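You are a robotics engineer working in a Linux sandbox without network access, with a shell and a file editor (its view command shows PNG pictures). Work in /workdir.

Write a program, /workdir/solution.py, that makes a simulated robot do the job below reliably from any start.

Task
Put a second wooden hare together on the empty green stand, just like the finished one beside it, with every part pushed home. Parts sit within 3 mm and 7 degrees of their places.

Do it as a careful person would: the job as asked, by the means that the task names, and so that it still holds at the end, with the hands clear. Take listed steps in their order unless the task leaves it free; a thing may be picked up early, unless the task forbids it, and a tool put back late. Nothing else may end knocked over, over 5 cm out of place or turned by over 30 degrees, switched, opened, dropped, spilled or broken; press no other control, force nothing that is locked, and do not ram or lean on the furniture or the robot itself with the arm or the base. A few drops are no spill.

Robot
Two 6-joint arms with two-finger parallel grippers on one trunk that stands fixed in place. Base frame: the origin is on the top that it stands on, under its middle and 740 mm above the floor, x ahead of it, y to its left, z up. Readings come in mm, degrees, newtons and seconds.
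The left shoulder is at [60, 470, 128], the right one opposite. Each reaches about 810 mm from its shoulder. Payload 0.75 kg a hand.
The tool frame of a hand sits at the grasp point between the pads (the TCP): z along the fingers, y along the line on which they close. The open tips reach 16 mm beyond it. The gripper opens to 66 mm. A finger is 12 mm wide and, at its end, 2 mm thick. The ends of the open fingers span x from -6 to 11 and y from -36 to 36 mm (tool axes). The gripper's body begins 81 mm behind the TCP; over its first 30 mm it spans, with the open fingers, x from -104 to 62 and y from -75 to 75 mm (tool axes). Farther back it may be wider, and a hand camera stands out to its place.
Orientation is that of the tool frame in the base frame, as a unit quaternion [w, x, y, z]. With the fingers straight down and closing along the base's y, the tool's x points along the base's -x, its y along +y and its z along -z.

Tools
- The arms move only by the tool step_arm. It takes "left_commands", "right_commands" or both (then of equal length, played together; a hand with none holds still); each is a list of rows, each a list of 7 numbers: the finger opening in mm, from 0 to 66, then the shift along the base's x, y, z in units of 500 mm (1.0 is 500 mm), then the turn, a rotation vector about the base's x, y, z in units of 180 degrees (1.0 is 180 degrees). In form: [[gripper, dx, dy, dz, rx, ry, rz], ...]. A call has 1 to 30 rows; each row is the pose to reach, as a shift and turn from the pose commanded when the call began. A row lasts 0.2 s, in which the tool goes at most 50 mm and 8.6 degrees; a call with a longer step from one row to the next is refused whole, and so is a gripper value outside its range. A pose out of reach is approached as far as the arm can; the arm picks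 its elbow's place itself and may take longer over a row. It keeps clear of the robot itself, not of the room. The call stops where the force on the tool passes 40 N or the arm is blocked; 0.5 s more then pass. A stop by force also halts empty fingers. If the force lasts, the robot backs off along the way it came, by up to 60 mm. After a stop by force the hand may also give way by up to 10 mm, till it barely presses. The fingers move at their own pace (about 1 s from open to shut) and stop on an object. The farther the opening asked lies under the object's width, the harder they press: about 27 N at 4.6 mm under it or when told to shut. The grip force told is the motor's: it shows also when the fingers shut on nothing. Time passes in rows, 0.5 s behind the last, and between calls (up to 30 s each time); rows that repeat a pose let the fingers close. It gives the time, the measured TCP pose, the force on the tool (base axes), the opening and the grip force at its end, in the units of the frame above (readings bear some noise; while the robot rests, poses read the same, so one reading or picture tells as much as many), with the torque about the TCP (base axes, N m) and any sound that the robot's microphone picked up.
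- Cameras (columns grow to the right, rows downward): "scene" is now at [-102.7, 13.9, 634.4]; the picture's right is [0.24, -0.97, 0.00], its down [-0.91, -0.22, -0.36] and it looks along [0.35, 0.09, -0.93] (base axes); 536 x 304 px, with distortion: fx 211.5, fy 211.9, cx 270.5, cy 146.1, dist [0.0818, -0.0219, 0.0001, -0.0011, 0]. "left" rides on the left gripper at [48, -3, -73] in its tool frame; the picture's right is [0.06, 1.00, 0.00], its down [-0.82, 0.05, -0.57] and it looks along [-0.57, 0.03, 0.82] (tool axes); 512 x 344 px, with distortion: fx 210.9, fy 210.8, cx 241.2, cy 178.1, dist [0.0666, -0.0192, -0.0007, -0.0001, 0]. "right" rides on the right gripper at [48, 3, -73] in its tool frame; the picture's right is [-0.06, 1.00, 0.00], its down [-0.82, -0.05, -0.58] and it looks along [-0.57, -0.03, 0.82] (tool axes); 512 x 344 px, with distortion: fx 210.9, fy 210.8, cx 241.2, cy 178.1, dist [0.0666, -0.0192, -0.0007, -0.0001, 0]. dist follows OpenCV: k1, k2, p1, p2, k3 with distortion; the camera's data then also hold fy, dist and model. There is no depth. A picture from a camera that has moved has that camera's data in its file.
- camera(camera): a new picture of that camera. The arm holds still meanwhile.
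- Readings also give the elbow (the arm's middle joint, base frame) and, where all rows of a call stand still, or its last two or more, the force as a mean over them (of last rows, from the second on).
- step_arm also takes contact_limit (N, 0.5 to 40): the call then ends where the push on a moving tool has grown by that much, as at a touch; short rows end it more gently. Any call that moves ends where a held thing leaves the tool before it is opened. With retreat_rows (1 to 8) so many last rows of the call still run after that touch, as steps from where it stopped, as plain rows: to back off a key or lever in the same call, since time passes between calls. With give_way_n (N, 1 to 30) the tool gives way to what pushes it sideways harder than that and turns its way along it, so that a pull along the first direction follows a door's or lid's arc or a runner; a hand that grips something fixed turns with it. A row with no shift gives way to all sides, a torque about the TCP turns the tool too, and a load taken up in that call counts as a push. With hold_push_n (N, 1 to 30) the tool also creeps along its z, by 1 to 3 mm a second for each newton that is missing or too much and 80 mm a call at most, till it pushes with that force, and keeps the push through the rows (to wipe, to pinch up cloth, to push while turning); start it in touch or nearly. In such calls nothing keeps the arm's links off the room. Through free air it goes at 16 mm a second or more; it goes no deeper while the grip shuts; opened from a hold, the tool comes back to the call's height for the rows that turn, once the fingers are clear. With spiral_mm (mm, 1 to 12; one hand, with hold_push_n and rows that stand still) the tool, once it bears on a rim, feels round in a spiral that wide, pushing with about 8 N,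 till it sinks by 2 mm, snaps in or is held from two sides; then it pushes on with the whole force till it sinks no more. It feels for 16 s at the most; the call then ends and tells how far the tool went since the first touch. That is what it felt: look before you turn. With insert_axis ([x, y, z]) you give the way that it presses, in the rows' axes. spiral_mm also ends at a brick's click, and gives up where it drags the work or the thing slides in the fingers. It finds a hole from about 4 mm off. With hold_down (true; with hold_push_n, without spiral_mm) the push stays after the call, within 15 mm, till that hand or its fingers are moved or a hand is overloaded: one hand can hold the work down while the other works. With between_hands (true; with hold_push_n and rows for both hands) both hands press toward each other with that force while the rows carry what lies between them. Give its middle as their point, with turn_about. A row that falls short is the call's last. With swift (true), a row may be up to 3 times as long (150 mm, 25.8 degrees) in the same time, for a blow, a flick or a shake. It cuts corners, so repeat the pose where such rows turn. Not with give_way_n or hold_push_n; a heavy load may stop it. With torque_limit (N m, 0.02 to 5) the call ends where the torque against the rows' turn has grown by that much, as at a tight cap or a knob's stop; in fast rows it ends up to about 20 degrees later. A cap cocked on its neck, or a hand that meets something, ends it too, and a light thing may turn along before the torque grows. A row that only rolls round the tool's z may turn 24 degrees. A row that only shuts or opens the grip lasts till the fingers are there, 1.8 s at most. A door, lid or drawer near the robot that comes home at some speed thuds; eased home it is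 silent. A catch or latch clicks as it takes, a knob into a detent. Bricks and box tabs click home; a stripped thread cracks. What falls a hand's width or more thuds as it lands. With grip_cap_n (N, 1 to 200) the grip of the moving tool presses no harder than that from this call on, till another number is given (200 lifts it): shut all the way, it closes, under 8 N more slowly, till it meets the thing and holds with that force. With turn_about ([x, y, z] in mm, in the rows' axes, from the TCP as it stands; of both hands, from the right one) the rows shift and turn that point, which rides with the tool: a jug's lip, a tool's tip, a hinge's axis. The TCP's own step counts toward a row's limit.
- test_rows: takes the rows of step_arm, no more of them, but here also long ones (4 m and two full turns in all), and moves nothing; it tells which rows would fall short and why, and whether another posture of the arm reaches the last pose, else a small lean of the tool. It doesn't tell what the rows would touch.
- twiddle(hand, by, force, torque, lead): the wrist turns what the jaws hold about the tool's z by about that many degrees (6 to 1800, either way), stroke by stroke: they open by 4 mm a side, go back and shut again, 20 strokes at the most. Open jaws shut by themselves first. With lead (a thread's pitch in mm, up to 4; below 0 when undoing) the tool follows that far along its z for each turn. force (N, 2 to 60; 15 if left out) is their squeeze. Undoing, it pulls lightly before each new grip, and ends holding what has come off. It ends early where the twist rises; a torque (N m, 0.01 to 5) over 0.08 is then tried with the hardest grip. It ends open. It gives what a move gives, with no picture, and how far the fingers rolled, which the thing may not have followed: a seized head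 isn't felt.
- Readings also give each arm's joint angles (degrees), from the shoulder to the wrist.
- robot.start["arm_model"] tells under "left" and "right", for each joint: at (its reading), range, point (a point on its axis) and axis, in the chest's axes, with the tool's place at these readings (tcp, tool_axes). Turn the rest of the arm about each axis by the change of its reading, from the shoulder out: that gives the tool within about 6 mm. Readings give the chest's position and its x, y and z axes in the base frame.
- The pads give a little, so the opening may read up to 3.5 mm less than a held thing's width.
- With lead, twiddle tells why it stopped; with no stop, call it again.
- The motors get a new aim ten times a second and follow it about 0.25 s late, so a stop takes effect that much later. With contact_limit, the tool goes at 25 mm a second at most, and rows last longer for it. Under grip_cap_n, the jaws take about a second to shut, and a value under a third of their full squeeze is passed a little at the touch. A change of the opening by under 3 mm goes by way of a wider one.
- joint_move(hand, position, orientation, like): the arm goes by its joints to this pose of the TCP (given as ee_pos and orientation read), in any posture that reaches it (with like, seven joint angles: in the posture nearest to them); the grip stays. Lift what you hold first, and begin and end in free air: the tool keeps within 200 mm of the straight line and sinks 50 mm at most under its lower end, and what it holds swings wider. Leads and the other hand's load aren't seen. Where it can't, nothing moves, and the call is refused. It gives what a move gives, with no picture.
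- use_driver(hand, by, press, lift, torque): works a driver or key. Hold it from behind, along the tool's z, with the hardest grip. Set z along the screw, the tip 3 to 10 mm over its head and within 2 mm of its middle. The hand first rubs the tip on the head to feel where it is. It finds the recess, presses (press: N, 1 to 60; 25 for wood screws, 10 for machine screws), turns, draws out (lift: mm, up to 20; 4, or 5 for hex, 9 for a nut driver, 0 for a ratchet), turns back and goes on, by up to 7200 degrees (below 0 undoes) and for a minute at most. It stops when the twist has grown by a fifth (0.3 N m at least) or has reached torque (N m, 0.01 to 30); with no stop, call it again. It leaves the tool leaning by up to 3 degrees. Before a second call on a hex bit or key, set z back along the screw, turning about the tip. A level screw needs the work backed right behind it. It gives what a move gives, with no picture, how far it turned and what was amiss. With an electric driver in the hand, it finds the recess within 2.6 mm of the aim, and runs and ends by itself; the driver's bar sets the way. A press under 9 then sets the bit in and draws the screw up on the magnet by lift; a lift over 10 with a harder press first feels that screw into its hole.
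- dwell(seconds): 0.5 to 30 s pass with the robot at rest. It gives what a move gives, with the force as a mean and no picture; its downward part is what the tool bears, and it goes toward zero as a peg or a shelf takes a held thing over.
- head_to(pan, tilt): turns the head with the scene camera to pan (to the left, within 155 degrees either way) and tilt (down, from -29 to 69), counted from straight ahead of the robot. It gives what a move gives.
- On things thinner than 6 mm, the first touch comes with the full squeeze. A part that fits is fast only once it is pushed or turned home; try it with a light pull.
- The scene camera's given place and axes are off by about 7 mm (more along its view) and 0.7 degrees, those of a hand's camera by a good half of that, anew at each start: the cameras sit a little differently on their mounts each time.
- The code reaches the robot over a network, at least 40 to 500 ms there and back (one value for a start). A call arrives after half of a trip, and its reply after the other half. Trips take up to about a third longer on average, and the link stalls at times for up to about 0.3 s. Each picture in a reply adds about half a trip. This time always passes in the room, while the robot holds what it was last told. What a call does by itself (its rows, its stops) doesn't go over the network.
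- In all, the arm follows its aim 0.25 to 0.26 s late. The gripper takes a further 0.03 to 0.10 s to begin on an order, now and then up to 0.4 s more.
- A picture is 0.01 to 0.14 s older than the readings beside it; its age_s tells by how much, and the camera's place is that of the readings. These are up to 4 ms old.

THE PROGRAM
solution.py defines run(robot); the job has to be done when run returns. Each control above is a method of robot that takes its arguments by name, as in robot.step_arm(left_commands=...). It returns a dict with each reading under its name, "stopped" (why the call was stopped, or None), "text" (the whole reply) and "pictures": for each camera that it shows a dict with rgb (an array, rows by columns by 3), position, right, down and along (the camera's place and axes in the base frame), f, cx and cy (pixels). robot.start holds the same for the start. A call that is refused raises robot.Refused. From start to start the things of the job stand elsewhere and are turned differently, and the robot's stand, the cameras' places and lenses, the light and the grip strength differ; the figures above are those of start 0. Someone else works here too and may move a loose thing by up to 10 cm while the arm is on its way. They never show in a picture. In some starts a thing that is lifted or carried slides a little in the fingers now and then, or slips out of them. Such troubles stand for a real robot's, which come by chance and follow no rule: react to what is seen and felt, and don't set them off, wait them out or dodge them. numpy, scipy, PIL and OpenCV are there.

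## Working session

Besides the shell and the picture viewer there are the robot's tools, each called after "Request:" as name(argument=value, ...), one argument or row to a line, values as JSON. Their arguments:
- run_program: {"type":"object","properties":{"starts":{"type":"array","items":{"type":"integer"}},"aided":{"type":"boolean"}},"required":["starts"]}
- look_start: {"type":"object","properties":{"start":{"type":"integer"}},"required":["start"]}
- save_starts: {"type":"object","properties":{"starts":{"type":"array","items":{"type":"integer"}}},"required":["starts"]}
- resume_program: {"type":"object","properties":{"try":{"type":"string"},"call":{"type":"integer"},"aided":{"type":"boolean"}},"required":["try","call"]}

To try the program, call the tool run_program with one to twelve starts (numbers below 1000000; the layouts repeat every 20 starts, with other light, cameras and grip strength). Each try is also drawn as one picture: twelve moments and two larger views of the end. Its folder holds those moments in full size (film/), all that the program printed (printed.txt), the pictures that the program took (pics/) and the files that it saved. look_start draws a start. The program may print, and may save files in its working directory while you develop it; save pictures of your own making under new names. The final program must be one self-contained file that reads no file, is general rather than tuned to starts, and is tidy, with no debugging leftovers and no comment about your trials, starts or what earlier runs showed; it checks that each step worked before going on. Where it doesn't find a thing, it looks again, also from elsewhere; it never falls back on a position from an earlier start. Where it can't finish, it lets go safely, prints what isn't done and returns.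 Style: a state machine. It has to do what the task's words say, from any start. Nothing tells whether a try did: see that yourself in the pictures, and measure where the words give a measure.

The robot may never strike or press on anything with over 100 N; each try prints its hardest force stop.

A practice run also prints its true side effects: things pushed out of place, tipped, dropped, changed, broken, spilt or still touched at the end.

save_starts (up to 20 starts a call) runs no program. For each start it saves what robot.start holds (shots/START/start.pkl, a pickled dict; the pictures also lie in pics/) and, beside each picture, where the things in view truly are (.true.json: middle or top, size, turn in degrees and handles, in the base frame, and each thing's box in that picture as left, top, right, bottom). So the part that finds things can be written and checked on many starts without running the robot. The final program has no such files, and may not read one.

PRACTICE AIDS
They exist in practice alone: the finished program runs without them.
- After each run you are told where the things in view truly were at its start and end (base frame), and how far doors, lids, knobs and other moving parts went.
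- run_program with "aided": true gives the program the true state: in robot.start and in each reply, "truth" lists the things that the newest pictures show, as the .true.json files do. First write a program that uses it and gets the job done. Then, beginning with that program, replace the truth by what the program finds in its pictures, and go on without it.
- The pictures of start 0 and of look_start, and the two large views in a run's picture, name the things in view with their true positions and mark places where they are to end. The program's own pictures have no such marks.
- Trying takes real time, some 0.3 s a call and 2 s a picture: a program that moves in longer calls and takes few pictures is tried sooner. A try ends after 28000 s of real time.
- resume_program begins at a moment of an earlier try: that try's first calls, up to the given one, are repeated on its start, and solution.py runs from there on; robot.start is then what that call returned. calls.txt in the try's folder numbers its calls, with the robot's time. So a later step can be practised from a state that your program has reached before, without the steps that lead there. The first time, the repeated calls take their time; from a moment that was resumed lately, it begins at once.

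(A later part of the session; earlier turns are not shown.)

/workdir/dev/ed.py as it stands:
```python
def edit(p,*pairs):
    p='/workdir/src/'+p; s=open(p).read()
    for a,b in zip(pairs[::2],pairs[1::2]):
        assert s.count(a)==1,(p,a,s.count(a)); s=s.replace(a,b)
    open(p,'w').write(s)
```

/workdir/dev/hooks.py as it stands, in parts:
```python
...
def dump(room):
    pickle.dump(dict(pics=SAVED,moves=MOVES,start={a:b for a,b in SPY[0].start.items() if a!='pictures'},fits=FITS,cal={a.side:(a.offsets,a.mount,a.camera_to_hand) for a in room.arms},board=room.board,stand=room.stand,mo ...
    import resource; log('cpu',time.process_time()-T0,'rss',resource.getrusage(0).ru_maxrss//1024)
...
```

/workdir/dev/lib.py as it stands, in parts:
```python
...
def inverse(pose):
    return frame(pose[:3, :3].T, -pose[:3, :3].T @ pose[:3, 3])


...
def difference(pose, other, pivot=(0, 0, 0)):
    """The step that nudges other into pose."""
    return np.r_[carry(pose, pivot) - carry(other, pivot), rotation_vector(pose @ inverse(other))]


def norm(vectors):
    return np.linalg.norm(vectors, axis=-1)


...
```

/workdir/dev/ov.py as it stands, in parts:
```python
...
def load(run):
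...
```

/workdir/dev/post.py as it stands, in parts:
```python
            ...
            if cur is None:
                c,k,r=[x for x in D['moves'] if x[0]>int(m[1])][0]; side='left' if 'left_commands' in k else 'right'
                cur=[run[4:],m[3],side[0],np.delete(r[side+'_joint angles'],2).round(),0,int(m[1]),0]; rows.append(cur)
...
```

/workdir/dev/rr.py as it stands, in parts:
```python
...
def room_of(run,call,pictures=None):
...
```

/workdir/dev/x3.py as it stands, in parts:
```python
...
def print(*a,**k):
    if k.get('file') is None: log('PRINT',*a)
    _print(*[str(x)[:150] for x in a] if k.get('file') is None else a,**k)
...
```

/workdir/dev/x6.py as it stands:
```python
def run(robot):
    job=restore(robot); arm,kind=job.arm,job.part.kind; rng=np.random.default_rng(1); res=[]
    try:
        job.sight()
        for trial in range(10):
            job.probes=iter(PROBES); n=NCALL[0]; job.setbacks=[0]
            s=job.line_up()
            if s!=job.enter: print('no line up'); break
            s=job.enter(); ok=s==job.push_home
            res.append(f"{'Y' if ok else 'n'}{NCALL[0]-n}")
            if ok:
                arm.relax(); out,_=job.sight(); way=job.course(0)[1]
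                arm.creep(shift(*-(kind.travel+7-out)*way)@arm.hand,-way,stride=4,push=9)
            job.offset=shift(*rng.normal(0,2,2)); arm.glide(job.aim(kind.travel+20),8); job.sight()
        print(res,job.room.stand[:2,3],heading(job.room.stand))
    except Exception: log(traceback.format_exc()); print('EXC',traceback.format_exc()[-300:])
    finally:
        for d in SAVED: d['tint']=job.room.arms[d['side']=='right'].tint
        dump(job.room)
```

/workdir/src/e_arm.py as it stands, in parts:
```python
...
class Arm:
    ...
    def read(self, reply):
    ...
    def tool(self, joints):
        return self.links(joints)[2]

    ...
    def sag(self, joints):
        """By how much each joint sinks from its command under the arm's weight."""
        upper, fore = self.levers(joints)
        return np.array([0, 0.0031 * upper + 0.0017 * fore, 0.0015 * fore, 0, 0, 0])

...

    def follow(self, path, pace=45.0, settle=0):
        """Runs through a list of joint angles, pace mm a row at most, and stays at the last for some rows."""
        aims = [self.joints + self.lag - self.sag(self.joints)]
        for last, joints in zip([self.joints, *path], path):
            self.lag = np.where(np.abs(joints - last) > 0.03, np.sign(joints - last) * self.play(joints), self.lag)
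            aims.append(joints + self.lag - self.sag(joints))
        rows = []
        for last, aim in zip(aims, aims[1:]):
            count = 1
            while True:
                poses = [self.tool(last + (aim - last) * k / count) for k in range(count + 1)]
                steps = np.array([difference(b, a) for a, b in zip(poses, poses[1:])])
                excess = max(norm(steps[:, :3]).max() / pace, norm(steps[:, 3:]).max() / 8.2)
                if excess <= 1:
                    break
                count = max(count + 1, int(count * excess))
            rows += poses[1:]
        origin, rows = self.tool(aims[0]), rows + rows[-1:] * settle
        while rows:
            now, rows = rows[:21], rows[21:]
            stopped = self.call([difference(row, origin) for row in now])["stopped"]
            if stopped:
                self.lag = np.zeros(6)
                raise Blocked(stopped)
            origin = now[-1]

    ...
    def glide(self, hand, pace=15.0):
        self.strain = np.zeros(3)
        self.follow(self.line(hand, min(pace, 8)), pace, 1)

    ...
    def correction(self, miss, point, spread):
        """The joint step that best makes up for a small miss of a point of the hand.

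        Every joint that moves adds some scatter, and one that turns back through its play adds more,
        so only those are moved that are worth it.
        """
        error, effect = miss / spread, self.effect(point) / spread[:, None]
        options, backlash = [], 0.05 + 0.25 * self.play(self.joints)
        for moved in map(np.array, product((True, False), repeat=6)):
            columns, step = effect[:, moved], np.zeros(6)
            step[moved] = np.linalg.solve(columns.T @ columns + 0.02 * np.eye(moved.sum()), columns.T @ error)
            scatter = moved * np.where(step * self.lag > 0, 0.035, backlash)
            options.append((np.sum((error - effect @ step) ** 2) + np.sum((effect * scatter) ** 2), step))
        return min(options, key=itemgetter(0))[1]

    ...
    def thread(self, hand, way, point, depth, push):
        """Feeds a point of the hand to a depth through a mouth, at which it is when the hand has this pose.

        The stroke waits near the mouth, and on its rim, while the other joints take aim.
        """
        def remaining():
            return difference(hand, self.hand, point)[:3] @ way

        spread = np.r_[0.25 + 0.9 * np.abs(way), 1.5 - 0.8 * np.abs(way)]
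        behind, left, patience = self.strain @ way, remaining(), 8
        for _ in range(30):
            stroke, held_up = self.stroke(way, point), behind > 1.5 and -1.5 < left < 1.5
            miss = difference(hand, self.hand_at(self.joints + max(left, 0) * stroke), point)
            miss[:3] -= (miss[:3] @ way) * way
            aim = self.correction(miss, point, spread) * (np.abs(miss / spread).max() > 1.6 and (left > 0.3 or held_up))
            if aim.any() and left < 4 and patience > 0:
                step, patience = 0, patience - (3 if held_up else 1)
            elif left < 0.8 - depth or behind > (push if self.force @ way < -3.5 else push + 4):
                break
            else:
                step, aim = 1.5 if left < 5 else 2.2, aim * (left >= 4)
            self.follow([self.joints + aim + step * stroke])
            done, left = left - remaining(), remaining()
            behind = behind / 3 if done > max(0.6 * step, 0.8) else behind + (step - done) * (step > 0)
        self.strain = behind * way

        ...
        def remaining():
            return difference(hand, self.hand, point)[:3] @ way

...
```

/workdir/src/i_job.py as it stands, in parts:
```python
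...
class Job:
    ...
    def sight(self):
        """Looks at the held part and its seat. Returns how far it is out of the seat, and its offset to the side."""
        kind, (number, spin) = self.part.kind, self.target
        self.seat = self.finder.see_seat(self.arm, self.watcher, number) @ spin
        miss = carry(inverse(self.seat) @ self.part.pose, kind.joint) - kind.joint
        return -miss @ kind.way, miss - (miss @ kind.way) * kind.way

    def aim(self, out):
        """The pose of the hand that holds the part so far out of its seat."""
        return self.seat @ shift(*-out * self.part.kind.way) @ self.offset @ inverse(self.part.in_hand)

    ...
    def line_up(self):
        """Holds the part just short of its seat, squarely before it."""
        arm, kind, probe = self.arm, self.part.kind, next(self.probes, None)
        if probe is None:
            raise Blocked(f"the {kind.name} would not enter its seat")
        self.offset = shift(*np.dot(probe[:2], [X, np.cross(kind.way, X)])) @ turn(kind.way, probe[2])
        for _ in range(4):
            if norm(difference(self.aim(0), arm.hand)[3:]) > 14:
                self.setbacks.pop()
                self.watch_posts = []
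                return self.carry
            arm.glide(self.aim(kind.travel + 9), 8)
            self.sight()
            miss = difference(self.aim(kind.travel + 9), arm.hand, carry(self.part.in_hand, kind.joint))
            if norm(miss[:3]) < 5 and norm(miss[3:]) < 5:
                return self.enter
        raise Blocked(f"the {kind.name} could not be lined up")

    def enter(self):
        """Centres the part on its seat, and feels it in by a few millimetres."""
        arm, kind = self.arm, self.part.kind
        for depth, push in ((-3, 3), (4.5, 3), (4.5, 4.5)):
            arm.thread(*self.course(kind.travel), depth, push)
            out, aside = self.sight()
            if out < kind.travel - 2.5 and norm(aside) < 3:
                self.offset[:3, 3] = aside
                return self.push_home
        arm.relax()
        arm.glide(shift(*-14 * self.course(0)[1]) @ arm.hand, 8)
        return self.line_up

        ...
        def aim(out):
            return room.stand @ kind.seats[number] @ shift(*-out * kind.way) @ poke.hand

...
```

```bash
cd /workdir/dev; python - <<'EOF'
from ed import edit
edit('e_arm.py','''    def follow(self, path, pace=45.0, settle=0):
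        """Runs through a list of joint angles, pace mm a row at most, and stays at the last for some rows."""
        aims = [self.joints + self.lag - self.sag(self.joints)]
''','''    def follow(self, path, pace=45.0, settle=0, ease=False):
        """Runs through a list of joint angles, pace mm a row at most, and stays at the last for some rows.

        With ease, joints that stay are left in the middle of their play, where they stay put best.
        """
        aims = [self.joints + self.lag - self.sag(self.joints)]
        self.lag = self.lag * (not ease)
''',
'''            if aim.any() and left < 4 and patience > 0:''','''            if aim.any() and left < 7 and patience > 0:''',
'''                step, aim = 1.5 if left < 5 else 2.2, aim * (left >= 4)
            self.follow([self.joints + aim + step * stroke])
''','''                step, aim = 2.2, aim * (left >= 7)
            self.follow([self.joints + aim + step * stroke], ease=True)
''',
'''behind, left, patience = self.strain @ way, remaining(), 8''','''behind, left, patience = self.strain @ way, remaining(), 9''',
'''(3 if held_up else 1)''','''(2 if held_up else 1)''',
'''            if aim.any() and left < 7 and patience > 0:
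                step, patience = 0, patience - (2 if held_up else 1)
            elif left < 0.8 - depth or behind > (push if self.force @ way < -3.5 else push + 4):
                break
''','''            if left < 0.8 - depth:
                break
            if aim.any() and left < 7 and patience > 0:
                step, patience = 0, patience - (2 if held_up else 1)
            elif behind > (push if self.force @ way < -3.5 else push + 4):
                break
''',
'''np.where(step * self.lag > 0, 0.035, backlash)''','''np.where(step * self.lag >= 0, 0.05, backlash)''')
edit('i_job.py','''            arm.glide(self.aim(kind.travel + 9), 8)
            self.sight()
            miss = difference(self.aim(kind.travel + 9)''','''            arm.glide(self.aim(kind.travel + 14), 8)
            self.sight()
            miss = difference(self.aim(kind.travel + 14)''',
'''((-3, 3), (4.5, 3), (4.5, 4.5))''','''((-6, 3), (4.5, 3), (4.5, 4.5))''')
EOF
grep -n "^wrap\|^def \|^for n" x3.py hooks.py | head -5; python build.py hooks.py x3.py state.py x6.py
```

```text
x3.py:1:def note(tag,name,pose,pics,score=0,count=0):
x3.py:3:def shape_name(shape):
x3.py:11:def assembly(fitted):
x3.py:15:def fit_together(pictures,guesses,*a,**k):
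x3.py:20:def wrap(cls,name,after=None,before=None):
```

Request:
resume_program(
  try="020_start38",
  call=464,
  aided=true,
)

```text
start 38: the program ran to its end; ended at 1262 s after 360 calls; force stops 0; side effects: wh collar is still touched; picture: runs/024_start38/film.png
truly, at the start (base frame, mm): hare feet middle [102.0, -155.0, 5.0], turned 133.0 degrees; hare body middle [332.0, 263.0, 48.0], turned 1.0 degrees; hare arm middle [323.0, -202.0, 26.0], turned 61.0 degrees; hare arm middle [367.0, 161.0, 11.0], turned 29.0 degrees; bow collar middle [344.0, -142.0, 9.0], turned -119.0 degrees; hare head middle [369.0, -34.0, 17.0], turned 85.0 degrees; hare ear middle [200.0, 178.0, 39.0], turned 90.0 degrees; hare ear middle [200.0, 230.0, 39.0], turned 90.0 degrees; peg egg middle [422.0, 170.0, 13.0], turned 74.0 degrees; hare stand middle [240.0, 70.0, 27.0], turned 90.0 degrees; project board middle [245.0, 70.0, 10.0], turned 90.0 degrees; finished wooden hare middle [240.0, 332.0, 98.0], turned 90.0 degrees
truly, at the end (base frame, mm): hare feet middle [246.0, 71.0, 27.0], turned 90.0 degrees; hare body middle [226.0, 71.0, 73.0], turned 90.0 degrees; hare arm middle [231.0, 49.0, 62.0], turned -90.0 degrees; hare arm middle [231.0, 92.0, 62.0], turned 90.0 degrees; bow collar middle [235.0, 72.0, 146.0], turned 89.0 degrees; hare head middle [369.0, -34.0, 17.0], turned 85.0 degrees; hare ear middle [200.0, 178.0, 39.0], turned 90.0 degrees; hare ear middle [200.0, 230.0, 39.0], turned 90.0 degrees; peg egg middle [260.0, 110.0, 33.0], turned 0.0 degrees; hare stand middle [240.0, 71.0, 27.0], turned 90.0 degrees; project board middle [245.0, 70.0, 10.0], turned 90.0 degrees; finished wooden hare middle [240.0, 332.0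, 98.0], turned 90.0 degrees
['n29', 'Y25', 'n34', 'n30', 'n36', 'n35', 'Y26', 'Y27', 'Y28', 'Y29'] [245.43  70.64] -0.2778411994057327
```

```bash
cd /workdir/runs/024_start38; grep -E "thread|sight out" log.txt | sed 's/  */ /g' | cut -c1-230 | head -56
```

```text
[2] sight out 31.81 aside [ 0.96 -0.86 0. ] turn [ 0.1 -1.13 0.07]
[5] sight out 36.48 aside [ 0.49 -0.52 0. ] turn [ 0.13 0.1 -0.01]
[10] thread -6 234:14.5/1.9/F-2 245:14.4/1.6/F2 256:11.5/0.6/F2 2:9.5/0.9/F2 2456:4.0/0.3/F-1 strain 0.1
[12] sight out 24.21 aside [0.15 1.49 0. ] turn [-0.16 0.73 -0.05]
[22] thread 4.5 56:4.1/2.3/F-2 2346:5.7/1.0/F-2 45:7.8/0.5/F-0 2:5.3/1.4/F-0 456:3.5/0.8/F-2 234:4.8/1.2/F-1 456:1.0/0.4/F1 2:0.6/0.3/F1 2:0.1/0.5/F1 2:0.1/0.2/F5 strain 5.7
[24] sight out 19.97 aside [-0.17 1.91 0. ] turn [-0.89 1.1 0.23]
[27] thread 4.5 456:0.1/1.4/F4 234:0.2/1.5/F2 45:-0.0/0.3/F5 strain 5.7
[29] sight out 20.01 aside [-0.08 2.08 0. ] turn [-0.81 0.99 0.37]
[34] sight out 39.08 aside [1.05 3.7 0. ] turn [ 0.09 -0.16 0.64]
[37] sight out 34.33 aside [-1.25 -0.85 0. ] turn [ 0.12 0.33 -0.51]
[40] thread -6 2345:11.7/2.1/F1 256:11.5/0.8/F2 2346:5.7/1.9/F2 strain 0.7
[42] sight out 25.33 aside [-1.21 -0.11 0. ] turn [0.57 0.39 0.56]
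[57] thread 4.5 456:7.3/0.9/F-2 2456:5.2/1.9/F0 2356:6.6/0.5/F-2 2:5.6/0.5/F2 46:4.7/0.8/F-2 456:5.1/1.5/F-1 2346:4.7/0.2/F0 2:2.9/0.7/F1 46:1.8/0.6/F0 46:2.4/1.1/F-0 46:2.0/0.9/F2 456:1.9/1.4/F-2 2:-0.7/0.9/F0 2:-1.6/1.5/F0 2:-5.
[59] sight out 14.09 aside [-0.77 -0.56 0. ] turn [-1.35 0.91 0.17]
[61] sight out 13.99 aside [-0.81 -0.53 0. ] turn [-1.31 1.04 0.45]
[67] sight out 38.98 aside [ 1.77 -1.73 0. ] turn [-0.53 -0.33 0.11]
[70] sight out 33.62 aside [-0.59 1.01 0. ] turn [ 0.39 0.29 -0.26]
[73] thread -6 23456:12.2/2.1/F2 2456:10.9/1.2/F1 234:3.7/1.8/F-2 strain 0.0
[75] sight out 22.93 aside [-0.53 -1.34 0. ] turn [ 0.36 -0.06 -0. ]
[90] thread 4.5 56:3.4/0.6/F0 46:3.6/0.2/F-0 2:0.6/1.2/F0 456:1.3/1.2/F1 234:1.0/0.8/F-1 2356:4.8/1.2/F-3 234:5.6/1.0/F-0 456:6.1/0.5/F-0 236:6.4/0.9/F-0 56:6.0/1.0/F1 2:1.2/0.7/F-2 2:0.7/0.6/F0 2:-0.4/0.2/F1 2:-0.4/0.1/F1 2:-0.6/
[92] sight out 19.89 aside [0.26 2.51 0. ] turn [-0.81 0.17 0.1 ]
[97] thread 4.5 456:-0.1/0.5/F7 46:-0.2/0.8/F6 456:-0.2/0.8/F4 56:-0.3/0.3/F2 2:-0.4/0.1/F4 strain 9.0
[99] sight out 19.74 aside [-0.11 2.11 0. ] turn [-1.14 0.36 -0.63]
[104] sight out 38.27 aside [0.28 1.51 0. ] turn [-0.12 0.67 0.44]
[107] sight out 34.68 aside [ 2.44 -0.39 0. ] turn [-0.09 -0.61 0.29]
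[111] thread -6 246:12.3/1.5/F-1 2456:8.9/1.2/F-3 245:8.6/2.1/F-0 2456:6.6/0.7/F-1 strain 0.6
[113] sight out 26.93 aside [0.64 1.33 0. ] turn [ 0.09 -0.94 -0.15]
[124] thread 4.5 456:5.9/2.7/F-3 236:7.2/1.0/F-0 2456:2.6/0.9/F-2 234:4.0/0.8/F-1 56:4.8/1.5/F1 2346:3.0/0.4/F2 2:-0.2/1.0/F4 2:-0.2/1.8/F5 456:-0.2/2.0/F-1 236:0.2/1.5/F-1 2:-0.3/2.2/F6 strain 3.9
[126] sight out 19.76 aside [0.19 3.14 0. ] turn [-1.26 -0.04 0.38]
[130] thread 4.5 456:-0.2/0.5/F4 2:-0.1/2.6/F3 5:-0.2/1.0/F1 23456:-0.2/0.4/F4 strain 6.1
[132] sight out 19.87 aside [0.08 1.19 0. ] turn [-0.29 -0.45 0.1 ]
[137] sight out 39.32 aside [-1.29 1.79 0. ] turn [-0.54 1.09 -0.03]
[140] sight out 33.85 aside [ 1.96 -1.18 0. ] turn [ 0.23 -1.05 0.23]
[145] thread -6 2456:10.3/0.5/F-3 256:9.1/0.2/F-2 2:9.2/0.8/F-1 2456:7.2/0.0/F2 2:5.7/0.2/F0 strain 0.4
[147] sight out 25.78 aside [-0.01 1.57 0. ] turn [-0.11 -0.6 0.33]
[161] thread 4.5 56:6.9/2.5/F-3 23:4.7/1.3/F-1 456:4.4/0.9/F0 456:1.6/2.1/F3 2346:3.6/2.3/F-2 456:3.9/0.6/F1 456:3.8/1.7/F-1 2346:5.2/2.3/F-2 45:6.3/0.8/F-1 2:2.2/1.5/F-1 2:1.7/1.9/F2 2:0.2/1.5/F3 2:0.2/1.4/F3 2:0.2/1.6/F6 strain 
[163] sight out 19.87 aside [1.09 1.77 0. ] turn [-0.95 -0.54 -0.27]
[169] thread 4.5 456:-0.0/1.0/F7 346:-0.2/1.7/F1 456:0.0/1.5/F0 456:0.2/0.8/F1 456:0.1/0.5/F-1 2:-0.3/1.5/F6 strain 6.8
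[171] sight out 19.93 aside [-0.06 3.52 0. ] turn [-0.88 -0.73 0.65]
[176] sight out 43.54 aside [1.28 2.64 0. ] turn [-0.33 0.59 -0.56]
[179] sight out 32.73 aside [ 0.28 -0.19 0. ] turn [-0.05 -0.4 0.12]
[183] thread -6 246:11.1/1.4/F2 2456:10.5/1.2/F2 234:7.0/0.4/F1 456:6.5/0.6/F-0 strain 0.6
[185] sight out 26.68 aside [0.52 1.39 0. ] turn [ 0.42 -0.46 0.25]
[200] thread 4.5 2346:6.4/1.6/F-1 56:6.9/1.3/F-0 23:5.6/0.8/F2 56:6.7/0.5/F-2 5:7.9/1.1/F1 236:2.4/2.1/F-1 5:2.9/1.3/F-1 56:3.9/0.9/F-3 236:4.1/1.3/F-1 45:3.6/0.9/F2 2:1.7/0.8/F-1 2:0.4/0.8/F-0 2:0.2/1.9/F1 2:0.1/2.1/F3 2:0.0/2.1/
[202] sight out 20.21 aside [0.78 3.49 0. ] turn [0.69 0.3 0.68]
[207] thread 4.5 56:0.1/1.5/F5 2346:0.1/0.6/F3 5:0.1/0.4/F2 2:-0.1/0.7/F7 56:-0.1/0.3/F7 strain 9.1
[209] sight out 20.10 aside [-0.22 1.8 0. ] turn [ 0.34 0.51 -0.32]
[214] sight out 38.02 aside [1.67 2.68 0. ] turn [-0.03 -0.37 -0.14]
[217] sight out 34.05 aside [-1.17 -1.04 0. ] turn [-0.26 0.18 -0.27]
[220] thread -6 23456:12.0/0.6/F2 2:9.2/0.8/F2 2456:6.8/1.6/F-2 strain 0.0
[222] sight out 26.70 aside [-1.22 1.86 0. ] turn [0.66 0.06 0.84]
[238] thread 4.5 456:7.2/2.9/F-2 234:7.0/0.4/F-1 2:5.8/1.3/F0 5:5.3/1.9/F-2 2346:6.6/1.2/F-2 56:6.6/1.4/F2 234:3.3/2.1/F1 456:4.1/1.5/F-1 234:4.5/1.1/F2 456:4.8/0.8/F-2 456:8.4/1.2/F-0 2346:3.5/1.3/F1 2:0.8/1.7/F1 2:0.6/0.9/F2 2:-
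[240] sight out 12.31 aside [-0.68 0.53 0. ] turn [-0.15 0.7 0.04]
[242] sight out 12.34 aside [-0.62 0.85 0. ] turn [ 0.11 0.54 -0.12]
[249] sight out 37.29 aside [-0.78 1.28 0. ] turn [-0.58 0.41 0.4 ]
[252] sight out 35.84 aside [-0.64 -1.33 0. ] turn [-0.54 0. -0.44]
```

```bash
cd /workdir/dev; export OMP_NUM_THREADS=1; cat > st1.py <<'EOF'
from rr import *
_,room=room_of('020_start38',0)
for run in sys.argv[1:]:
    D=load(run) ; out=[]
    if run<'021': _,room=room_of(run,0)
    for p in D['pics']:
        if p['joints'] is None: continue
        side=p['side']; a=room.arms[side=='right']; M=[m for m in D['moves'] if m[0]<p['call'] and side+'_commands' in m[1]]
        if not M or p['call']-M[-1][0]>3 or len(M[-1][1][side+'_commands'])>1: continue
        a.read(M[-1][2]); out.append(np.r_[p['call'],side=='right',difference(a.tool(p['joints']),a.tool(a.joints))[:3],p['joints']-a.joints,a.joints[2]])
    out=np.array(out); print(run); print(out[:14]); print('mean',out.mean(0),'\nsd',out.std(0))
EOF
python st1.py 024_start38 020_start38 | cut -c1-120
```

```text
024_start38
[[ 12.     1.    -0.06   1.58   0.09   0.02   0.26  -0.49   0.08   0.02  -0.11  47.1 ]
 [ 24.     1.     0.05   1.75  -0.09  -0.02   0.37  -0.66   0.17   0.12  -0.13  46.59]
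 [ 29.     1.    -0.32   1.34   0.01   0.01   0.22  -0.4    0.17   0.02  -0.01  46.68]
 [ 42.     1.    -0.11   0.94  -0.47  -0.02   0.15  -0.19   0.14  -0.07  -0.1   49.76]
 [ 59.     1.    -0.01   1.36  -0.26   0.02   0.17  -0.25   0.03  -0.14   0.    47.54]
 [ 75.     1.     0.03   0.96  -0.35  -0.01   0.26  -0.41   0.08   0.13  -0.1   48.92]
 [ 92.     1.    -0.14   1.82   0.17   0.01   0.3   -0.58   0.13   0.03  -0.16  45.16]
 [ 99.     1.     0.04   1.25   0.19  -0.01   0.18  -0.36   0.1   -0.02  -0.18  45.28]
 [113.     1.    -0.15   1.3    0.22  -0.01   0.16  -0.34   0.17  -0.04  -0.06  46.9 ]
 [126.     1.     0.12   1.29   0.21  -0.04   0.16  -0.35   0.17  -0.06  -0.09  44.53]
 [132.     1.     0.05   0.93  -0.03  -0.02   0.09  -0.15   0.1   -0.12  -0.07  47.99]
 [147.     1.    -0.42   1.22  -0.16   0.07   0.17  -0.26   0.    -0.05  -0.09  47.53]
 [163.     1.    -0.06   1.56  -0.1   -0.01   0.19  -0.32   0.14  -0.13  -0.15  45.46]
 [171.     1.    -0.02   1.54   0.02  -0.03   0.34  -0.64   0.19   0.16  -0.2   45.69]]
mean [194.61   1.    -0.06   1.41   0.02   0.     0.2   -0.37   0.11  -0.05  -0.09  47.75] 
sd [106.64   0.     0.19   0.26   0.18   0.02   0.08   0.15   0.05   0.1    0.06   1.45]
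020_start38
[[123.     1.     0.76   1.07   0.16  -0.09   0.09  -0.2    0.13  -0.17  -0.12  45.53]
 [128.     1.    -0.24   1.21   0.14   0.05   0.08  -0.17   0.05  -0.15  -0.1   46.37]
 [136.     1.     0.22   1.22  -1.03  -0.03   0.18  -0.14   0.15  -0.25  -0.17  48.33]
 [146.     1.     0.11   1.4    0.22   0.     0.07  -0.16   0.09  -0.22  -0.16  53.06]
 [150.     1.     0.03   1.39   0.3   -0.02   0.05  -0.14   0.19  -0.22  -0.11  54.31]
 [154.     1.     0.23   1.78   0.08   0.     0.24  -0.47   0.1   -0.05  -0.02  48.68]
 [182.     1.    -0.43   0.43  -0.03   0.07   0.28  -0.51  -0.07   0.32  -0.1   41.06]
 [230.     0.     0.6   -0.69  -0.4    0.02   0.26  -0.35  -0.35   0.22   0.34 120.31]
 [235.     0.     0.21  -0.57  -0.94   0.09   0.26  -0.23  -0.33   0.06   0.15 120.31]
 [241.     0.     0.37  -0.57  -0.55   0.02   0.23  -0.25  -0.23   0.15   0.15 120.48]
 [246.     0.     0.66  -0.46  -0.55  -0.02   0.22  -0.24  -0.19   0.12   0.36 121.24]
 [270.     1.     0.46   0.96  -0.1   -0.01   0.04   0.03   0.19  -0.29  -0.28  58.66]
 [279.     0.    -0.05   0.15  -0.19   0.02  -0.02   0.07  -0.05  -0.05   0.05  94.76]
 [284.     0.    -0.19   0.11  -0.26   0.03   0.04  -0.    -0.02   0.05   0.06  94.85]]
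mean [631.63   0.88  -0.06   1.11   0.     0.01   0.16  -0.27   0.07  -0.07  -0.08  59.67] 
sd [255.74   0.33   0.25   0.65   0.38   0.04   0.09   0.17   0.1    0.15   0.1   23.71]
```

```bash
cd /workdir/dev; export OMP_NUM_THREADS=1; cat ../start0/pics/000_right.json | head -c 700; echo; cat > st2.py <<'EOF'
from rr import *
for run in sys.argv[1:]:
    D,room=room_of(run,0)
    for a in room.arms:
        out=[]; side=a.side
        for p in D['pics']:
            if p['joints'] is None or p['side']!=side: continue
            M=[m for m in D['moves'] if m[0]<p['call'] and side+'_commands' in m[1]]
            N=[m for m in D['moves'] if m[0]>p['call'] and side+'_commands' not in m[1]]
            if M and p['call']-M[-1][0]<=3 and len(M[-1][1][side+'_commands'])==1:
                a.read(M[-1][2]); out.append(difference(inverse(a.tool(a.joints))@a.tool(p['joints']),np.eye(4)))
        out=np.array(out); a.read(D['start']); first=[p for p in D['pics'] if p['side']==side and p['joints'] is not None][0]
        s=a.tool(a.joints); a.read(D['moves'][0][2])
        if len(out): print(run,side,len(out),'median',np.median(out,0),'sd',out.std(0),'| first look',difference(inverse(s)@a.tool(first['joints']),np.eye(4)))
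EOF
python st2.py 020_start{21,23,25,26,28,30,32,36,38}; python - <<'EOF'
import pickle
s=pickle.load(open('/workdir/shots/0/start.pkl','rb'))
print({k:v for k,v in s['pictures']['right'].items() if k!='rgb'}); print(s['right_ee_pos'],s['right_orientation'])
EOF
```

```text
{"position": [345.3, -314.2, 293.2], "right": [0.0583, 0.9982, -0.0095], "down": [0.8246, -0.0427, 0.564], "along": [0.5627, -0.0407, -0.8257], "f": 210.9, "cx": 241.2, "cy": 178.1, "fy": 210.8, "dist": [0.0666, -0.0192, -0.0007, -0.0001, 0], "model": "radial", "age_s": 0.043}
020_start21 left 50 median [ 0.27 -0.91  0.   -0.07 -0.01  0.08] sd [0.41 0.56 0.27 0.07 0.07 0.06] | first look [ 15.51 194.22 -62.85   0.67  -0.33  -0.11]
020_start21 right 4 median [ 0.91  0.53 -0.35 -0.08  0.08 -0.04] sd [0.24 0.09 0.21 0.04 0.06 0.05] | first look [  21.06 -367.46  -59.88   -0.73   -0.43    0.23]
020_start23 left 62 median [ 0.69  1.03  0.05 -0.08  0.03  0.03] sd [0.4  0.28 0.23 0.07 0.08 0.05] | first look [  8.4  335.88 -34.45   0.63  -0.09  -0.22]
020_start23 right 6 median [-0.06  0.03  0.33  0.02  0.06 -0.07] sd [0.11 0.13 0.17 0.06 0.04 0.03] | first look [ -14.77 -267.93  -61.96   -0.3    -0.15    0.23]
020_start25 left 18 median [ 0.49 -0.5  -0.21 -0.03 -0.14  0.03] sd [0.43 0.33 0.33 0.1  0.12 0.09] | first look [ 63.41 -37.83 -42.89   0.4   -0.42  -0.39]
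020_start25 right 23 median [ 0.04 -0.   -0.11 -0.01 -0.04 -0.04] sd [0.26 0.46 0.45 0.09 0.07 0.07] | first look [ 20.76 -23.62 -43.05  -0.05  -1.42   0.29]
020_start26 left 25 median [-0.2  -0.74  0.04  0.02 -0.13 -0.04] sd [0.33 0.5  0.32 0.07 0.06 0.09] | first look [-24.73 257.25 -38.4    0.68  -0.14  -0.15]
020_start26 right 12 median [ 0.49 -0.33 -0.03 -0.   -0.08 -0.04] sd [0.41 0.34 0.66 0.07 0.05 0.06] | first look [  -0.2  -303.25  -18.68   -0.69   -0.55    0.33]
020_start28 left 19 median [ 0.35 -0.72  0.1   0.01  0.1   0.14] sd [0.23 0.19 0.14 0.08 0.04 0.05] | first look [ 17.82 369.55 -59.44   0.75  -0.53  -0.41]
020_start28 right 28 median [ 0.53  0.08  0.4   0.09  0.12 -0.07] sd [0.36 0.29 0.26 0.07 0.09 0.08] | first look [  74.67 -144.3   -64.1    -0.29   -0.5     0.13]
020_start30 left 43 median [ 0.59 -0.61  0.02  0.01 -0.04  0.05] sd [0.19 0.35 0.21 0.07 0.05 0.08] | first look [-41.92 428.06 -59.63   0.71  -0.32  -0.25]
020_start30 right 27 median [ 0.08  0.09 -0.15 -0.05 -0.04 -0.03] sd [0.22 0.44 0.26 0.08 0.08 0.07] | first look [ -24.92 -146.87   42.53   -0.46   -0.62    0.05]
020_start32 left 12 median [ 1.48  0.63 -0.45  0.03 -0.18 -0.03] sd [0.37 0.27 0.14 0.07 0.06 0.06] | first look [ 17.5  366.64 -60.2    0.25  -0.47  -0.1 ]
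020_start32 right 8 median [-0.01  0.18 -0.11 -0.04  0.02  0.04] sd [0.25 0.27 0.2  0.06 0.06 0.04] | first look [ -46.06 -220.8    27.95   -0.46   -0.67    0.37]
020_start36 left 34 median [-0.35  0.22  0.09  0.09  0.03  0.05] sd [0.64 0.48 0.61 0.11 0.1  0.09] | first look [ 41.99 241.89 -63.14   0.16  -0.53  -0.24]
020_start36 right 38 median [ 0.27 -1.08  0.14 -0.02 -0.03 -0.01] sd [0.25 0.3  0.24 0.1  0.11 0.07] | first look [  13.43 -345.26  -61.83   -0.69   -0.4     0.21]
020_start38 left 13 median [-0.05  0.32  0.66  0.1   0.11  0.04] sd [0.34 0.3  0.29 0.1  0.09 0.1 ] | first look [  5.92 313.5  -32.21   0.85  -0.49  -0.28]
020_start38 right 92 median [ 0.3  -1.33  0.01  0.24  0.04 -0.07] sd [0.25 0.41 0.36 0.09 0.07 0.06] | first look [  -7.9  -289.33  -62.7    -0.74   -0.05    0.18]
{'position': array([ 345.3, -314.2,  293.2]), 'right': array([ 0.0583,  0.9982, -0.0095]), 'down': array([ 0.8246, -0.0427,  0.564 ]), 'along': array([ 0.5627, -0.0407, -0.8257]), 'f': 210.9, 'cx': 241.2, 'cy': 178.1, 'fy': 210.8, 'dist': array([ 0.0666, -0.0192, -0.0007, -0.0001,  0.    ]), 'model': 'radial', 'age_s': 0.043}
[392.4, -318.0, 219.8] [-0.007, -0.001, 1.0, -0.004]
```

```bash
cd /workdir/dev; export OMP_NUM_THREADS=1; cat > st3.py <<'EOF'
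from rr import *
for run in sys.argv[1:]:
    D,room=room_of(run,0)
    for a in room.arms:
        side=a.side; A=[];B=[];Cc=[]
        for n,k,r in D['moves']:
            if side+'_commands' in k and len(k[side+'_commands'])==1:
                a.read(r); told=np.delete(r[side+'_joint angles'],2); A.append(difference(a.tool(a.joints),a.tool(told)))
        for p in D['pics']:
            if p['joints'] is None or p['side']!=side: continue
            M=[m for m in D['moves'] if m[0]<p['call'] and side+'_commands' in m[1]]
            if M and p['call']-M[-1][0]<=3 and len(M[-1][1][side+'_commands'])==1:
                told=np.delete(M[-1][2][side+'_joint angles'],2); B.append(difference(a.tool(p['joints']),a.tool(told))); a.read(M[-1][2]); Cc.append(difference(a.tool(a.joints),a.tool(told)))
        A,B,Cc=map(np.array,(A,B,Cc)); a.read(D['start']); s=difference(a.tool(a.joints),a.tool(np.delete(D['start'][side+'_joint angles'],2)))
        if len(B)>15: print(run,side,'\n read-told mean',A.mean(0),'sd',A.std(0),'start',s,'\n pic-told mean',B.mean(0),'sd',B.std(0),'corr',np.array([np.corrcoef(B[:,j],Cc[:,j])[0,1] for j in range(6)]))
EOF
python st3.py 020_start{21,23,30,36,38}; python - <<'EOF'
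import pickle,numpy as np
D=pickle.load(open('/workdir/runs/024_start38/dump.pkl','rb'))
for n,k,r in D['moves'][5:14]: print(n,r['time'],r['left_ee_pos'],r['left_orientation'],r['left_joint angles'],r['chest position'],r['chest axes'][0],'|',r['right_ee_pos'],r['right_elbow'])
EOF
```

```text
020_start21 left 
 read-told mean [-0.1  -0.02 -0.21 -0.02  0.01  0.04] sd [0.27 0.22 0.28 0.07 0.07 0.06] start [ 0.07 -0.01 -0.52  0.   -0.12 -0.03] 
 pic-told mean [-0.46  0.81 -0.37 -0.08 -0.08 -0.01] sd [0.41 0.68 0.39 0.07 0.06 0.06] corr [0.17 0.22 0.83 0.69 0.47 0.44]
020_start23 left 
 read-told mean [-0.09  0.07  0.11  0.    0.04  0.03] sd [0.28 0.22 0.3  0.07 0.06 0.06] start [ 0.19  0.24  0.12 -0.03 -0.08  0.06] 
 pic-told mean [ 0.59 -0.65 -0.27 -0.06 -0.03  0.04] sd [0.44 0.61 0.34 0.07 0.06 0.04] corr [0.5  0.07 0.7  0.73 0.61 0.48]
020_start30 left 
 read-told mean [ 0.07 -0.26  0.02 -0.02  0.03  0.05] sd [0.26 0.22 0.28 0.06 0.06 0.06] start [ 0.45 -0.26 -0.13 -0.03 -0.11 -0.01] 
 pic-told mean [ 0.06  0.45 -0.28 -0.07  0.05 -0.01] sd [0.33 0.32 0.24 0.07 0.07 0.06] corr [0.65 0.37 0.7  0.37 0.46 0.47]
020_start30 right 
 read-told mean [ 0.17 -0.17  0.02  0.02 -0.01 -0.05] sd [0.25 0.24 0.3  0.07 0.07 0.06] start [ 0.01 -0.35  0.31  0.02 -0.07  0.01] 
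 pic-told mean [-0.14 -0.36  0.12  0.11 -0.02 -0.  ] sd [0.43 0.3  0.42 0.1  0.08 0.06] corr [0.63 0.25 0.81 0.49 0.73 0.42]
020_start36 left 
 read-told mean [-0.02  0.06 -0.01 -0.01 -0.    0.04] sd [0.25 0.22 0.28 0.07 0.07 0.06] start [-0.18 -0.37  0.1  -0.09  0.06 -0.04] 
 pic-told mean [-0.14 -0.56 -0.03 -0.03  0.02 -0.05] sd [0.44 0.5  0.68 0.14 0.11 0.08] corr [0.47 0.66 0.31 0.47 0.25 0.17]
020_start36 right 
 read-told mean [-0.05  0.14 -0.02  0.02  0.05 -0.04] sd [0.3  0.21 0.36 0.07 0.06 0.06] start [-0.28  0.01  0.43  0.08 -0.08 -0.09] 
 pic-told mean [ 0.89  0.77 -0.21  0.05  0.1  -0.04] sd [0.4  0.4  0.39 0.12 0.07 0.07] corr [0.78 0.15 0.81 0.11 0.34 0.35]
020_start38 right 
 read-told mean [-0.06 -0.13  0.06 -0.01  0.05 -0.04] sd [0.3  0.21 0.33 0.07 0.06 0.06] start [-0.03  0.51 -0.13  0.01 -0.11  0.04] 
 pic-told mean [-0.17  1.19  0.15  0.21  0.07  0.06] sd [0.32 0.38 0.45 0.1  0.05 0.06] corr [0.79 0.64 0.63 0.42 0.41 0.51]
10 883.3 [277.9, 153.5, 180.6] [0.228, 0.751, 0.444, -0.433] [29.1, 4.9, 0.0, 112.3, 60.6, 78.1, -112.0] [-0.0, 0.1, 127.9] [1.0, 0.0, 0.0] | [227.6, 64.7, 136.0] [117.1, -237.0, 317.9]
13 886.2 [277.9, 153.4, 180.5] [0.228, 0.751, 0.443, -0.433] [29.1, 4.9, 0.0, 112.3, 60.6, 78.1, -112.0] [-0.0, 0.1, 127.9] [1.0, 0.0, 0.0] | [227.3, 62.7, 136.1] [117.1, -237.0, 317.9]
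14 887.3 [277.9, 153.4, 180.4] [0.228, 0.751, 0.444, -0.433] [29.1, 4.9, 0.0, 112.3, 60.6, 78.1, -112.0] [-0.0, 0.1, 127.9] [1.0, 0.0, 0.0] | [227.4, 63.9, 137.6] [117.1, -237.0, 317.9]
15 888.5 [277.8, 153.4, 180.4] [0.228, 0.751, 0.444, -0.433] [29.2, 4.9, 0.0, 112.3, 60.6, 78.1, -112.0] [-0.0, 0.1, 127.9] [1.0, 0.0, 0.0] | [227.7, 65.3, 139.7] [117.1, -237.0, 317.9]
16 889.7 [277.8, 153.4, 180.3] [0.228, 0.751, 0.444, -0.433] [29.2, 5.0, 0.0, 112.3, 60.6, 78.1, -112.0] [-0.0, 0.1, 127.9] [1.0, 0.0, 0.0] | [227.2, 66.2, 137.2] [116.9, -235.9, 317.0]
17 890.8 [277.8, 153.4, 180.3] [0.228, 0.751, 0.444, -0.433] [29.2, 5.0, 0.0, 112.3, 60.6, 78.1, -112.0] [-0.0, 0.1, 127.9] [1.0, 0.0, 0.0] | [227.7, 64.3, 135.5] [118.1, -236.2, 315.9]
18 891.9 [277.9, 153.4, 180.4] [0.228, 0.751, 0.444, -0.433] [29.2, 5.0, 0.0, 112.3, 60.6, 78.1, -112.0] [-0.0, 0.1, 127.9] [1.0, 0.0, 0.0] | [228.3, 65.7, 136.7] [118.0, -235.1, 314.8]
19 893.0 [277.9, 153.3, 180.4] [0.228, 0.751, 0.444, -0.433] [29.2, 5.0, 0.0, 112.3, 60.6, 78.1, -112.0] [-0.0, 0.1, 127.9] [1.0, 0.0, 0.0] | [227.1, 64.8, 133.0] [118.0, -235.1, 314.8]
20 894.2 [277.9, 153.3, 180.3] [0.228, 0.751, 0.444, -0.433] [29.2, 5.0, 0.0, 112.3, 60.6, 78.1, -112.0] [-0.0, 0.1, 127.9] [1.0, 0.0, 0.0] | [227.4, 65.3, 132.6] [118.0, -235.1, 314.8]
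```

```bash
cd /workdir/dev; export OMP_NUM_THREADS=1; cat > st4.py <<'EOF'
from ov import *
for run in sys.argv[1:]:
    D=load(run); M=D['moves']; out={}
    for (n,k,r),(n2,k2,r2) in zip(M,M[1:]):
        side='left' if 'left_commands' in k else 'right'
        if side+'_commands' in k2 and np.abs(np.array(k2[side+'_commands'])[:,1:]).max()>0: continue
        rows=np.array(k[side+'_commands']); still=sum(np.allclose(w,rows[-1]) for w in rows[:-1])
        out.setdefault((len(rows)>1,still),[]).append(norm(np.subtract(r2[side+'_ee_pos'],r[side+'_ee_pos'])))
    print(run,{k:(len(v),np.percentile(v,[50,90,100]).round(1)) for k,v in out.items()})
EOF
python st4.py 020_start{21,23,25,30,36,38}; cat > st5.py <<'EOF'
from rr import *
D,room=room_of(sys.argv[1],0); a=room.arms[sys.argv[2]=='right']; side=a.side; last=None
for p in D['pics']:
    if p['joints'] is None or p['side']!=side: continue
    M=[m for m in D['moves'] if m[0]<p['call']]
    if not M: continue
    a.read(M[-1][2]); d=difference(inverse(a.tool(a.joints))@a.tool(p['joints']),np.eye(4))
    if last is None or np.abs(a.joints-last[0]).max()>8 or abs(a.opening-last[1])>3: print(p['call'],f'{a.opening:.0f}',d,'base',difference(a.tool(p['joints']),a.tool(a.joints))[:3],a.joints.round())
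    last=a.joints,a.opening
EOF
python st5.py 020_start38 right | head -36
```

```text
020_start21 {(True, 2): (50, array([0.8, 1.6, 2.9])), (True, 0): (7, array([0.8, 1.3, 1.4])), (True, 1): (16, array([1.3, 2.6, 3. ])), (False, 0): (28, array([0.8, 1.5, 2.8]))}
020_start23 {(True, 2): (26, array([0.9, 1.4, 2.8])), (True, 1): (9, array([1. , 2.7, 3.3])), (False, 0): (7, array([1.1, 1.2, 1.3])), (True, 0): (2, array([0.7, 1. , 1. ]))}
020_start25 {(True, 2): (42, array([0.7, 1.4, 1.7])), (True, 0): (6, array([0.8, 1.1, 1.2])), (True, 1): (12, array([1. , 3.5, 4.1])), (False, 0): (16, array([0.8, 2. , 3.2]))}
020_start30 {(True, 2): (48, array([0.9, 1.6, 2.1])), (True, 1): (19, array([0.6, 2.8, 3.5])), (False, 0): (27, array([0.8, 1.7, 2.2])), (True, 0): (10, array([0.6, 1. , 1. ]))}
020_start36 {(True, 2): (46, array([1.1, 1.7, 3.9])), (True, 0): (12, array([0.7, 1.5, 1.8])), (False, 0): (29, array([0.8, 2.7, 3.1])), (True, 1): (23, array([0.6, 2.6, 3.7]))}
020_start38 {(True, 2): (29, array([1. , 1.6, 2.3])), (False, 0): (22, array([0.7, 1.1, 1.6])), (True, 1): (15, array([0.6, 2.3, 3.5])), (True, 0): (2, array([1. , 1.2, 1.2]))}
27 66 [-0.04  0.29 -0.19  0.06 -0.05 -0.04] base [0.05 0.29 0.19] [  8. -15.  95.   0. 100.   8.]
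31 66 [-0.93 -0.26 -0.29  0.09 -0.12 -0.04] base [0.7  0.69 0.26] [72. 32. 54.  0. 96. 12.]
38 66 [-0.17  0.41 -0.13 -0.06 -0.06 -0.09] base [0.08 0.43 0.13] [77. 39. 47. -2. 93. 65.]
40 66 [-0.22  0.26 -0.15 -0.   -0.01 -0.1 ] base [0.24 0.27 0.09] [ 63.  19.  68.  12. 100.  62.]
42 66 [-0.78 -0.3  -0.34  0.18 -0.09 -0.13] base [0.28 0.8  0.3 ] [ 61.   9.  86.   0.  88. -30.]
44 66 [-0.7  -1.65  0.32  0.33 -0.19 -0.17] base [ 0.69  1.68 -0.17] [ 57.  34.  57.  13.  86. -76.]
46 66 [-0.12 -1.33 -0.12  0.15 -0.08 -0.04] base [-0.2   1.33  0.04] [  67.   18.   72.  -15.   84. -115.]
52 66 [-0.63 -0.51  0.11  0.19 -0.12 -0.2 ] base [0.35 0.73 0.09] [ 72.  43.  45.   9.  76. -32.]
69 66 [-0.81  0.02 -0.12  0.13 -0.19 -0.07] base [0.32 0.67 0.35] [65. 51. 36. -1. 76.  2.]
79 66 [-0.54 -0.68  0.3   0.21 -0.15 -0.09] base [ 0.75  0.51 -0.13] [ 33.  -4. 117.  16.  57. -57.]
88 66 [-0.43 -0.75 -0.02  0.14 -0.16 -0.12] base [0.65 0.56 0.15] [ 67. -25. 143.  14.  49. -44.]
94 66 [ 0.09  0.23  0.28  0.13 -0.1  -0.05] base [-0.09  0.21 -0.29] [ 55. -11. 130. -13.  48.  40.]
96 66 [ 1.19 -0.55 -0.16  0.13  0.12 -0.04] base [-0.4   1.24 -0.2 ] [ 53.  29.  75.  -7.  94. 151.]
102 60 [ 0.56 -0.88 -0.19  0.1   0.12 -0.07] base [-0.22  1.02  0.18] [  83.   -1.  125.    1.   57. -142.]
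112 41 [ 0.77 -1.31  0.02  0.23  0.05 -0.13] base [-0.36  1.47 -0.03] [  83.    2.  127.    1.   52. -142.]
117 41 [-0.15 -1.72 -0.03  0.23  0.   -0.14] base [-0.22  1.71  0.  ] [  72.   49.   40.    0.   92. -110.]
159 57 [ 0.05 -1.16 -0.63  0.27 -0.02 -0.  ] base [0.02 1.16 0.62] [  72.   49.   41.    2.   91. -111.]
182 66 [ 0.36  0.44 -0.21  0.1  -0.07 -0.05] base [-0.43  0.43 -0.03] [ 86.  53.  41. -32.  86.  86.]
221 66 [ 0.11 -0.18  0.23  0.16 -0.17 -0.05] base [ 0.2  -0.02 -0.24] [ 75.  17. 103. -35.  20.  43.]
270 66 [-0.05 -1.04  0.25  0.28 -0.14 -0.21] base [ 0.46  0.96 -0.1 ] [  47.   38.   59.   46.   88. -100.]
355 66 [ 0.08  0.32 -0.18  0.04 -0.19 -0.07] base [-0.27  0.24  0.1 ] [ 92.  29.  72. -32.  72.  77.]
389 35 [-1.02  0.01 -0.59  0.16 -0.13 -0.14] base [ 0.5   1.07 -0.02] [ 50.  36.  69.  -6. 105. -15.]
399 16 [-0.93 -0.43 -0.66  0.12 -0.07 -0.14] base [0.89 0.83 0.07] [ 49.  33.  79.  -6.  98. -15.]
404 16 [ 0.58 -0.56  0.59  0.11  0.11 -0.15] base [-0.61  0.75 -0.23] [ 64.  17. 103.  25.  36. 133.]
440 32 [ 0.47 -0.31  0.29  0.1   0.03 -0.04] base [-0.34  0.54 -0.02] [ 64.  14.  99.  21.  42. 139.]
446 48 [ 0.01  0.65 -0.1   0.02 -0.05 -0.23] base [0.18 0.63 0.05] [ 35.  42.  64.  22. 100.  46.]
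455 29 [ 0.15  0.7  -0.31 -0.03 -0.03 -0.19] base [0.2  0.69 0.29] [37. 40. 72. 23. 94. 47.]
461 29 [ 0.51 -1.28  0.02  0.27  0.02 -0.02] base [0.09 1.38 0.08] [  78.   39.   47.  -13.   88. -120.]
686 29 [ 0.52 -1.24  0.27  0.19 -0.02 -0.05] base [ 0.17  1.36 -0.15] [  77.   40.   45.  -11.   89. -121.]
859 29 [ 0.38 -1.29 -0.15  0.32  0.03 -0.15] base [-0.11  1.33  0.24] [  76.   38.   50.   -9.   84. -123.]
889 29 [ 0.52 -1.53  0.08  0.23  0.13 -0.03] base [0.08 1.62 0.05] [  76.   40.   44.  -11.   89. -120.]
```

```bash
cd /workdir/dev; export OMP_NUM_THREADS=1; cat > st6.py <<'EOF'
from rr import *
for run in sys.argv[1:]:
  D,room=room_of(run,0); M=D['moves']
  for a in room.arms:
    side=a.side; A=[];B=[];C=[];T=[]
    for i,((n,k,r),(n2,k2,r2)) in enumerate(zip(M,M[1:])):
        if side+'_commands' not in k: continue
        if side+'_commands' in k2 and np.abs(np.array(k2[side+'_commands'])[:,1:]).max()>0: continue
        pics=[p for p in D['pics'] if p['side']==side and p['joints'] is not None and n<p['call']<n2]
        d=np.subtract(r2[side+'_ee_pos'],r[side+'_ee_pos'])
        (A if side+'_commands' not in k2 else C).append(d)
        if pics and side+'_commands' not in k2: B.append(np.r_[a.tool(pics[0]['joints'])[:3,3]-r[side+'_ee_pos'],a.tool(pics[0]['joints'])[:3,3]-r2[side+'_ee_pos']])
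    A,B,C=map(np.array,(A,B,C))
    print(run[4:],side[0],'idle-own',len(A),A.mean(0),A.std(0),'| zero row-own',len(C),*(C.mean(0),C.std(0)) if len(C) else '')
    if len(B): print('      pic-own / pic-idle',len(B),B.mean(0),B.std(0))
EOF
python st6.py 020_start{21,30,36,38}; python - <<'EOF'
import pickle,numpy as np
D=pickle.load(open('/workdir/runs/020_start38/dump.pkl','rb')); M=D['moves']
for n,k,r in M:
    if 456<n<480: print(n,[x[0] for x in k],len(list(k.values())[0]),r['time'],r['left_ee_pos'],r['right_ee_pos'])
EOF
```

```text
start21 l idle-own 32 [-0.16  0.12  0.24] [0.49 0.38 1.28] | zero row-own 23 [ 0.15  0.25 -0.44] [0.45 0.5  0.72]
      pic-own / pic-idle 6 [-0.36  0.88  0.06 -0.79  1.18 -1.65] [0.44 0.55 0.07 0.56 0.78 1.14]
start21 r idle-own 32 [-0.27 -0.08  0.13] [0.33 0.38 0.72] | zero row-own 14 [-0.27 -0.19 -0.34] [0.38 0.5  0.72]
      pic-own / pic-idle 9 [-0.54 -0.71 -0.26 -0.49 -0.81 -0.25] [0.13 0.41 0.16 0.2  0.53 0.51]
start30 l idle-own 32 [-0.16  0.17  0.23] [0.48 0.39 0.9 ] | zero row-own 16 [ 0.03  0.02 -0.39] [0.4  0.46 0.6 ]
      pic-own / pic-idle 7 [ 0.02  0.81 -0.39 -0.1   0.77 -0.6 ] [0.19 0.13 0.21 0.28 0.66 0.99]
start30 r idle-own 32 [-0.17 -0.08  0.4 ] [0.38 0.38 1.08] | zero row-own 24 [-0.18 -0.1  -0.34] [0.33 0.64 0.51]
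      pic-own / pic-idle 8 [-0.2  -0.35  0.23 -0.1  -0.47 -0.71] [0.22 0.24 0.3  0.34 0.39 1.24]
start36 l idle-own 35 [-0.21  0.17 -0.07] [0.37 0.46 1.05] | zero row-own 23 [-0.3   0.13 -0.39] [0.77 0.76 0.7 ]
      pic-own / pic-idle 7 [-0.17 -0.38  0.08 -0.17 -0.48  0.08] [0.19 0.4  0.27 0.58 0.51 0.99]
start36 r idle-own 34 [-0.24 -0.27 -0.06] [0.45 0.45 1.31] | zero row-own 18 [-0.19 -0.04 -0.17] [0.7  0.79 0.51]
      pic-own / pic-idle 11 [ 0.61  0.2  -0.35  0.61  0.47 -0.43] [0.43 0.62 0.45 0.42 0.54 1.01]
start38 l idle-own 22 [-0.12  0.09  0.05] [0.42 0.47 1.3 ] | zero row-own 14 [-0.03  0.1  -0.11] [0.44 0.41 0.43]
      pic-own / pic-idle 8 [ 0.2  -0.42 -0.44  0.09 -0.3  -0.84] [0.31 0.32 0.43 0.44 0.64 1.17]
start38 r idle-own 21 [-0.13 -0.07  0.04] [0.41 0.49 0.7 ] | zero row-own 11 [-0.16  0.08 -0.23] [0.53 0.31 0.47]
      pic-own / pic-idle 4 [ 0.01  0.43 -0.07  0.01  0.9  -0.02] [0.33 0.36 0.12 0.28 0.48 0.51]
457 ['r'] 10 861.9 [335.2, 423.4, 294.9] [219.1, 65.1, 148.5]
458 ['l'] 21 867.6 [278.7, 153.6, 182.7] [219.1, 64.8, 149.5]
459 ['l'] 1 868.7 [278.6, 153.6, 182.4] [219.1, 64.7, 149.7]
462 ['r'] 3 872.0 [278.4, 153.6, 181.7] [227.7, 62.9, 143.2]
465 ['r'] 1 874.7 [278.3, 153.6, 181.4] [227.1, 63.7, 137.9]
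466 ['r'] 1 875.9 [278.3, 153.6, 181.3] [226.8, 63.4, 135.8]
467 ['r'] 1 877.1 [278.2, 153.6, 181.2] [226.6, 65.7, 135.5]
468 ['r'] 1 878.1 [278.2, 153.6, 181.1] [227.0, 65.3, 134.4]
471 ['r'] 1 881.0 [278.2, 153.6, 180.9] [227.2, 63.9, 134.8]
472 ['r'] 1 882.1 [278.1, 153.6, 180.8] [227.2, 63.8, 134.9]
473 ['r'] 1 883.2 [278.1, 153.6, 180.7] [227.3, 63.5, 134.2]
476 ['r'] 1 885.9 [278.1, 153.5, 180.6] [227.5, 63.2, 133.1]
477 ['r'] 1 887.0 [277.8, 153.3, 180.4] [227.8, 63.7, 131.0]
478 ['r'] 1 888.1 [277.7, 153.3, 180.4] [227.9, 63.9, 131.0]
479 ['r'] 1 889.2 [277.7, 153.3, 180.3] [227.8, 64.4, 131.1]
```

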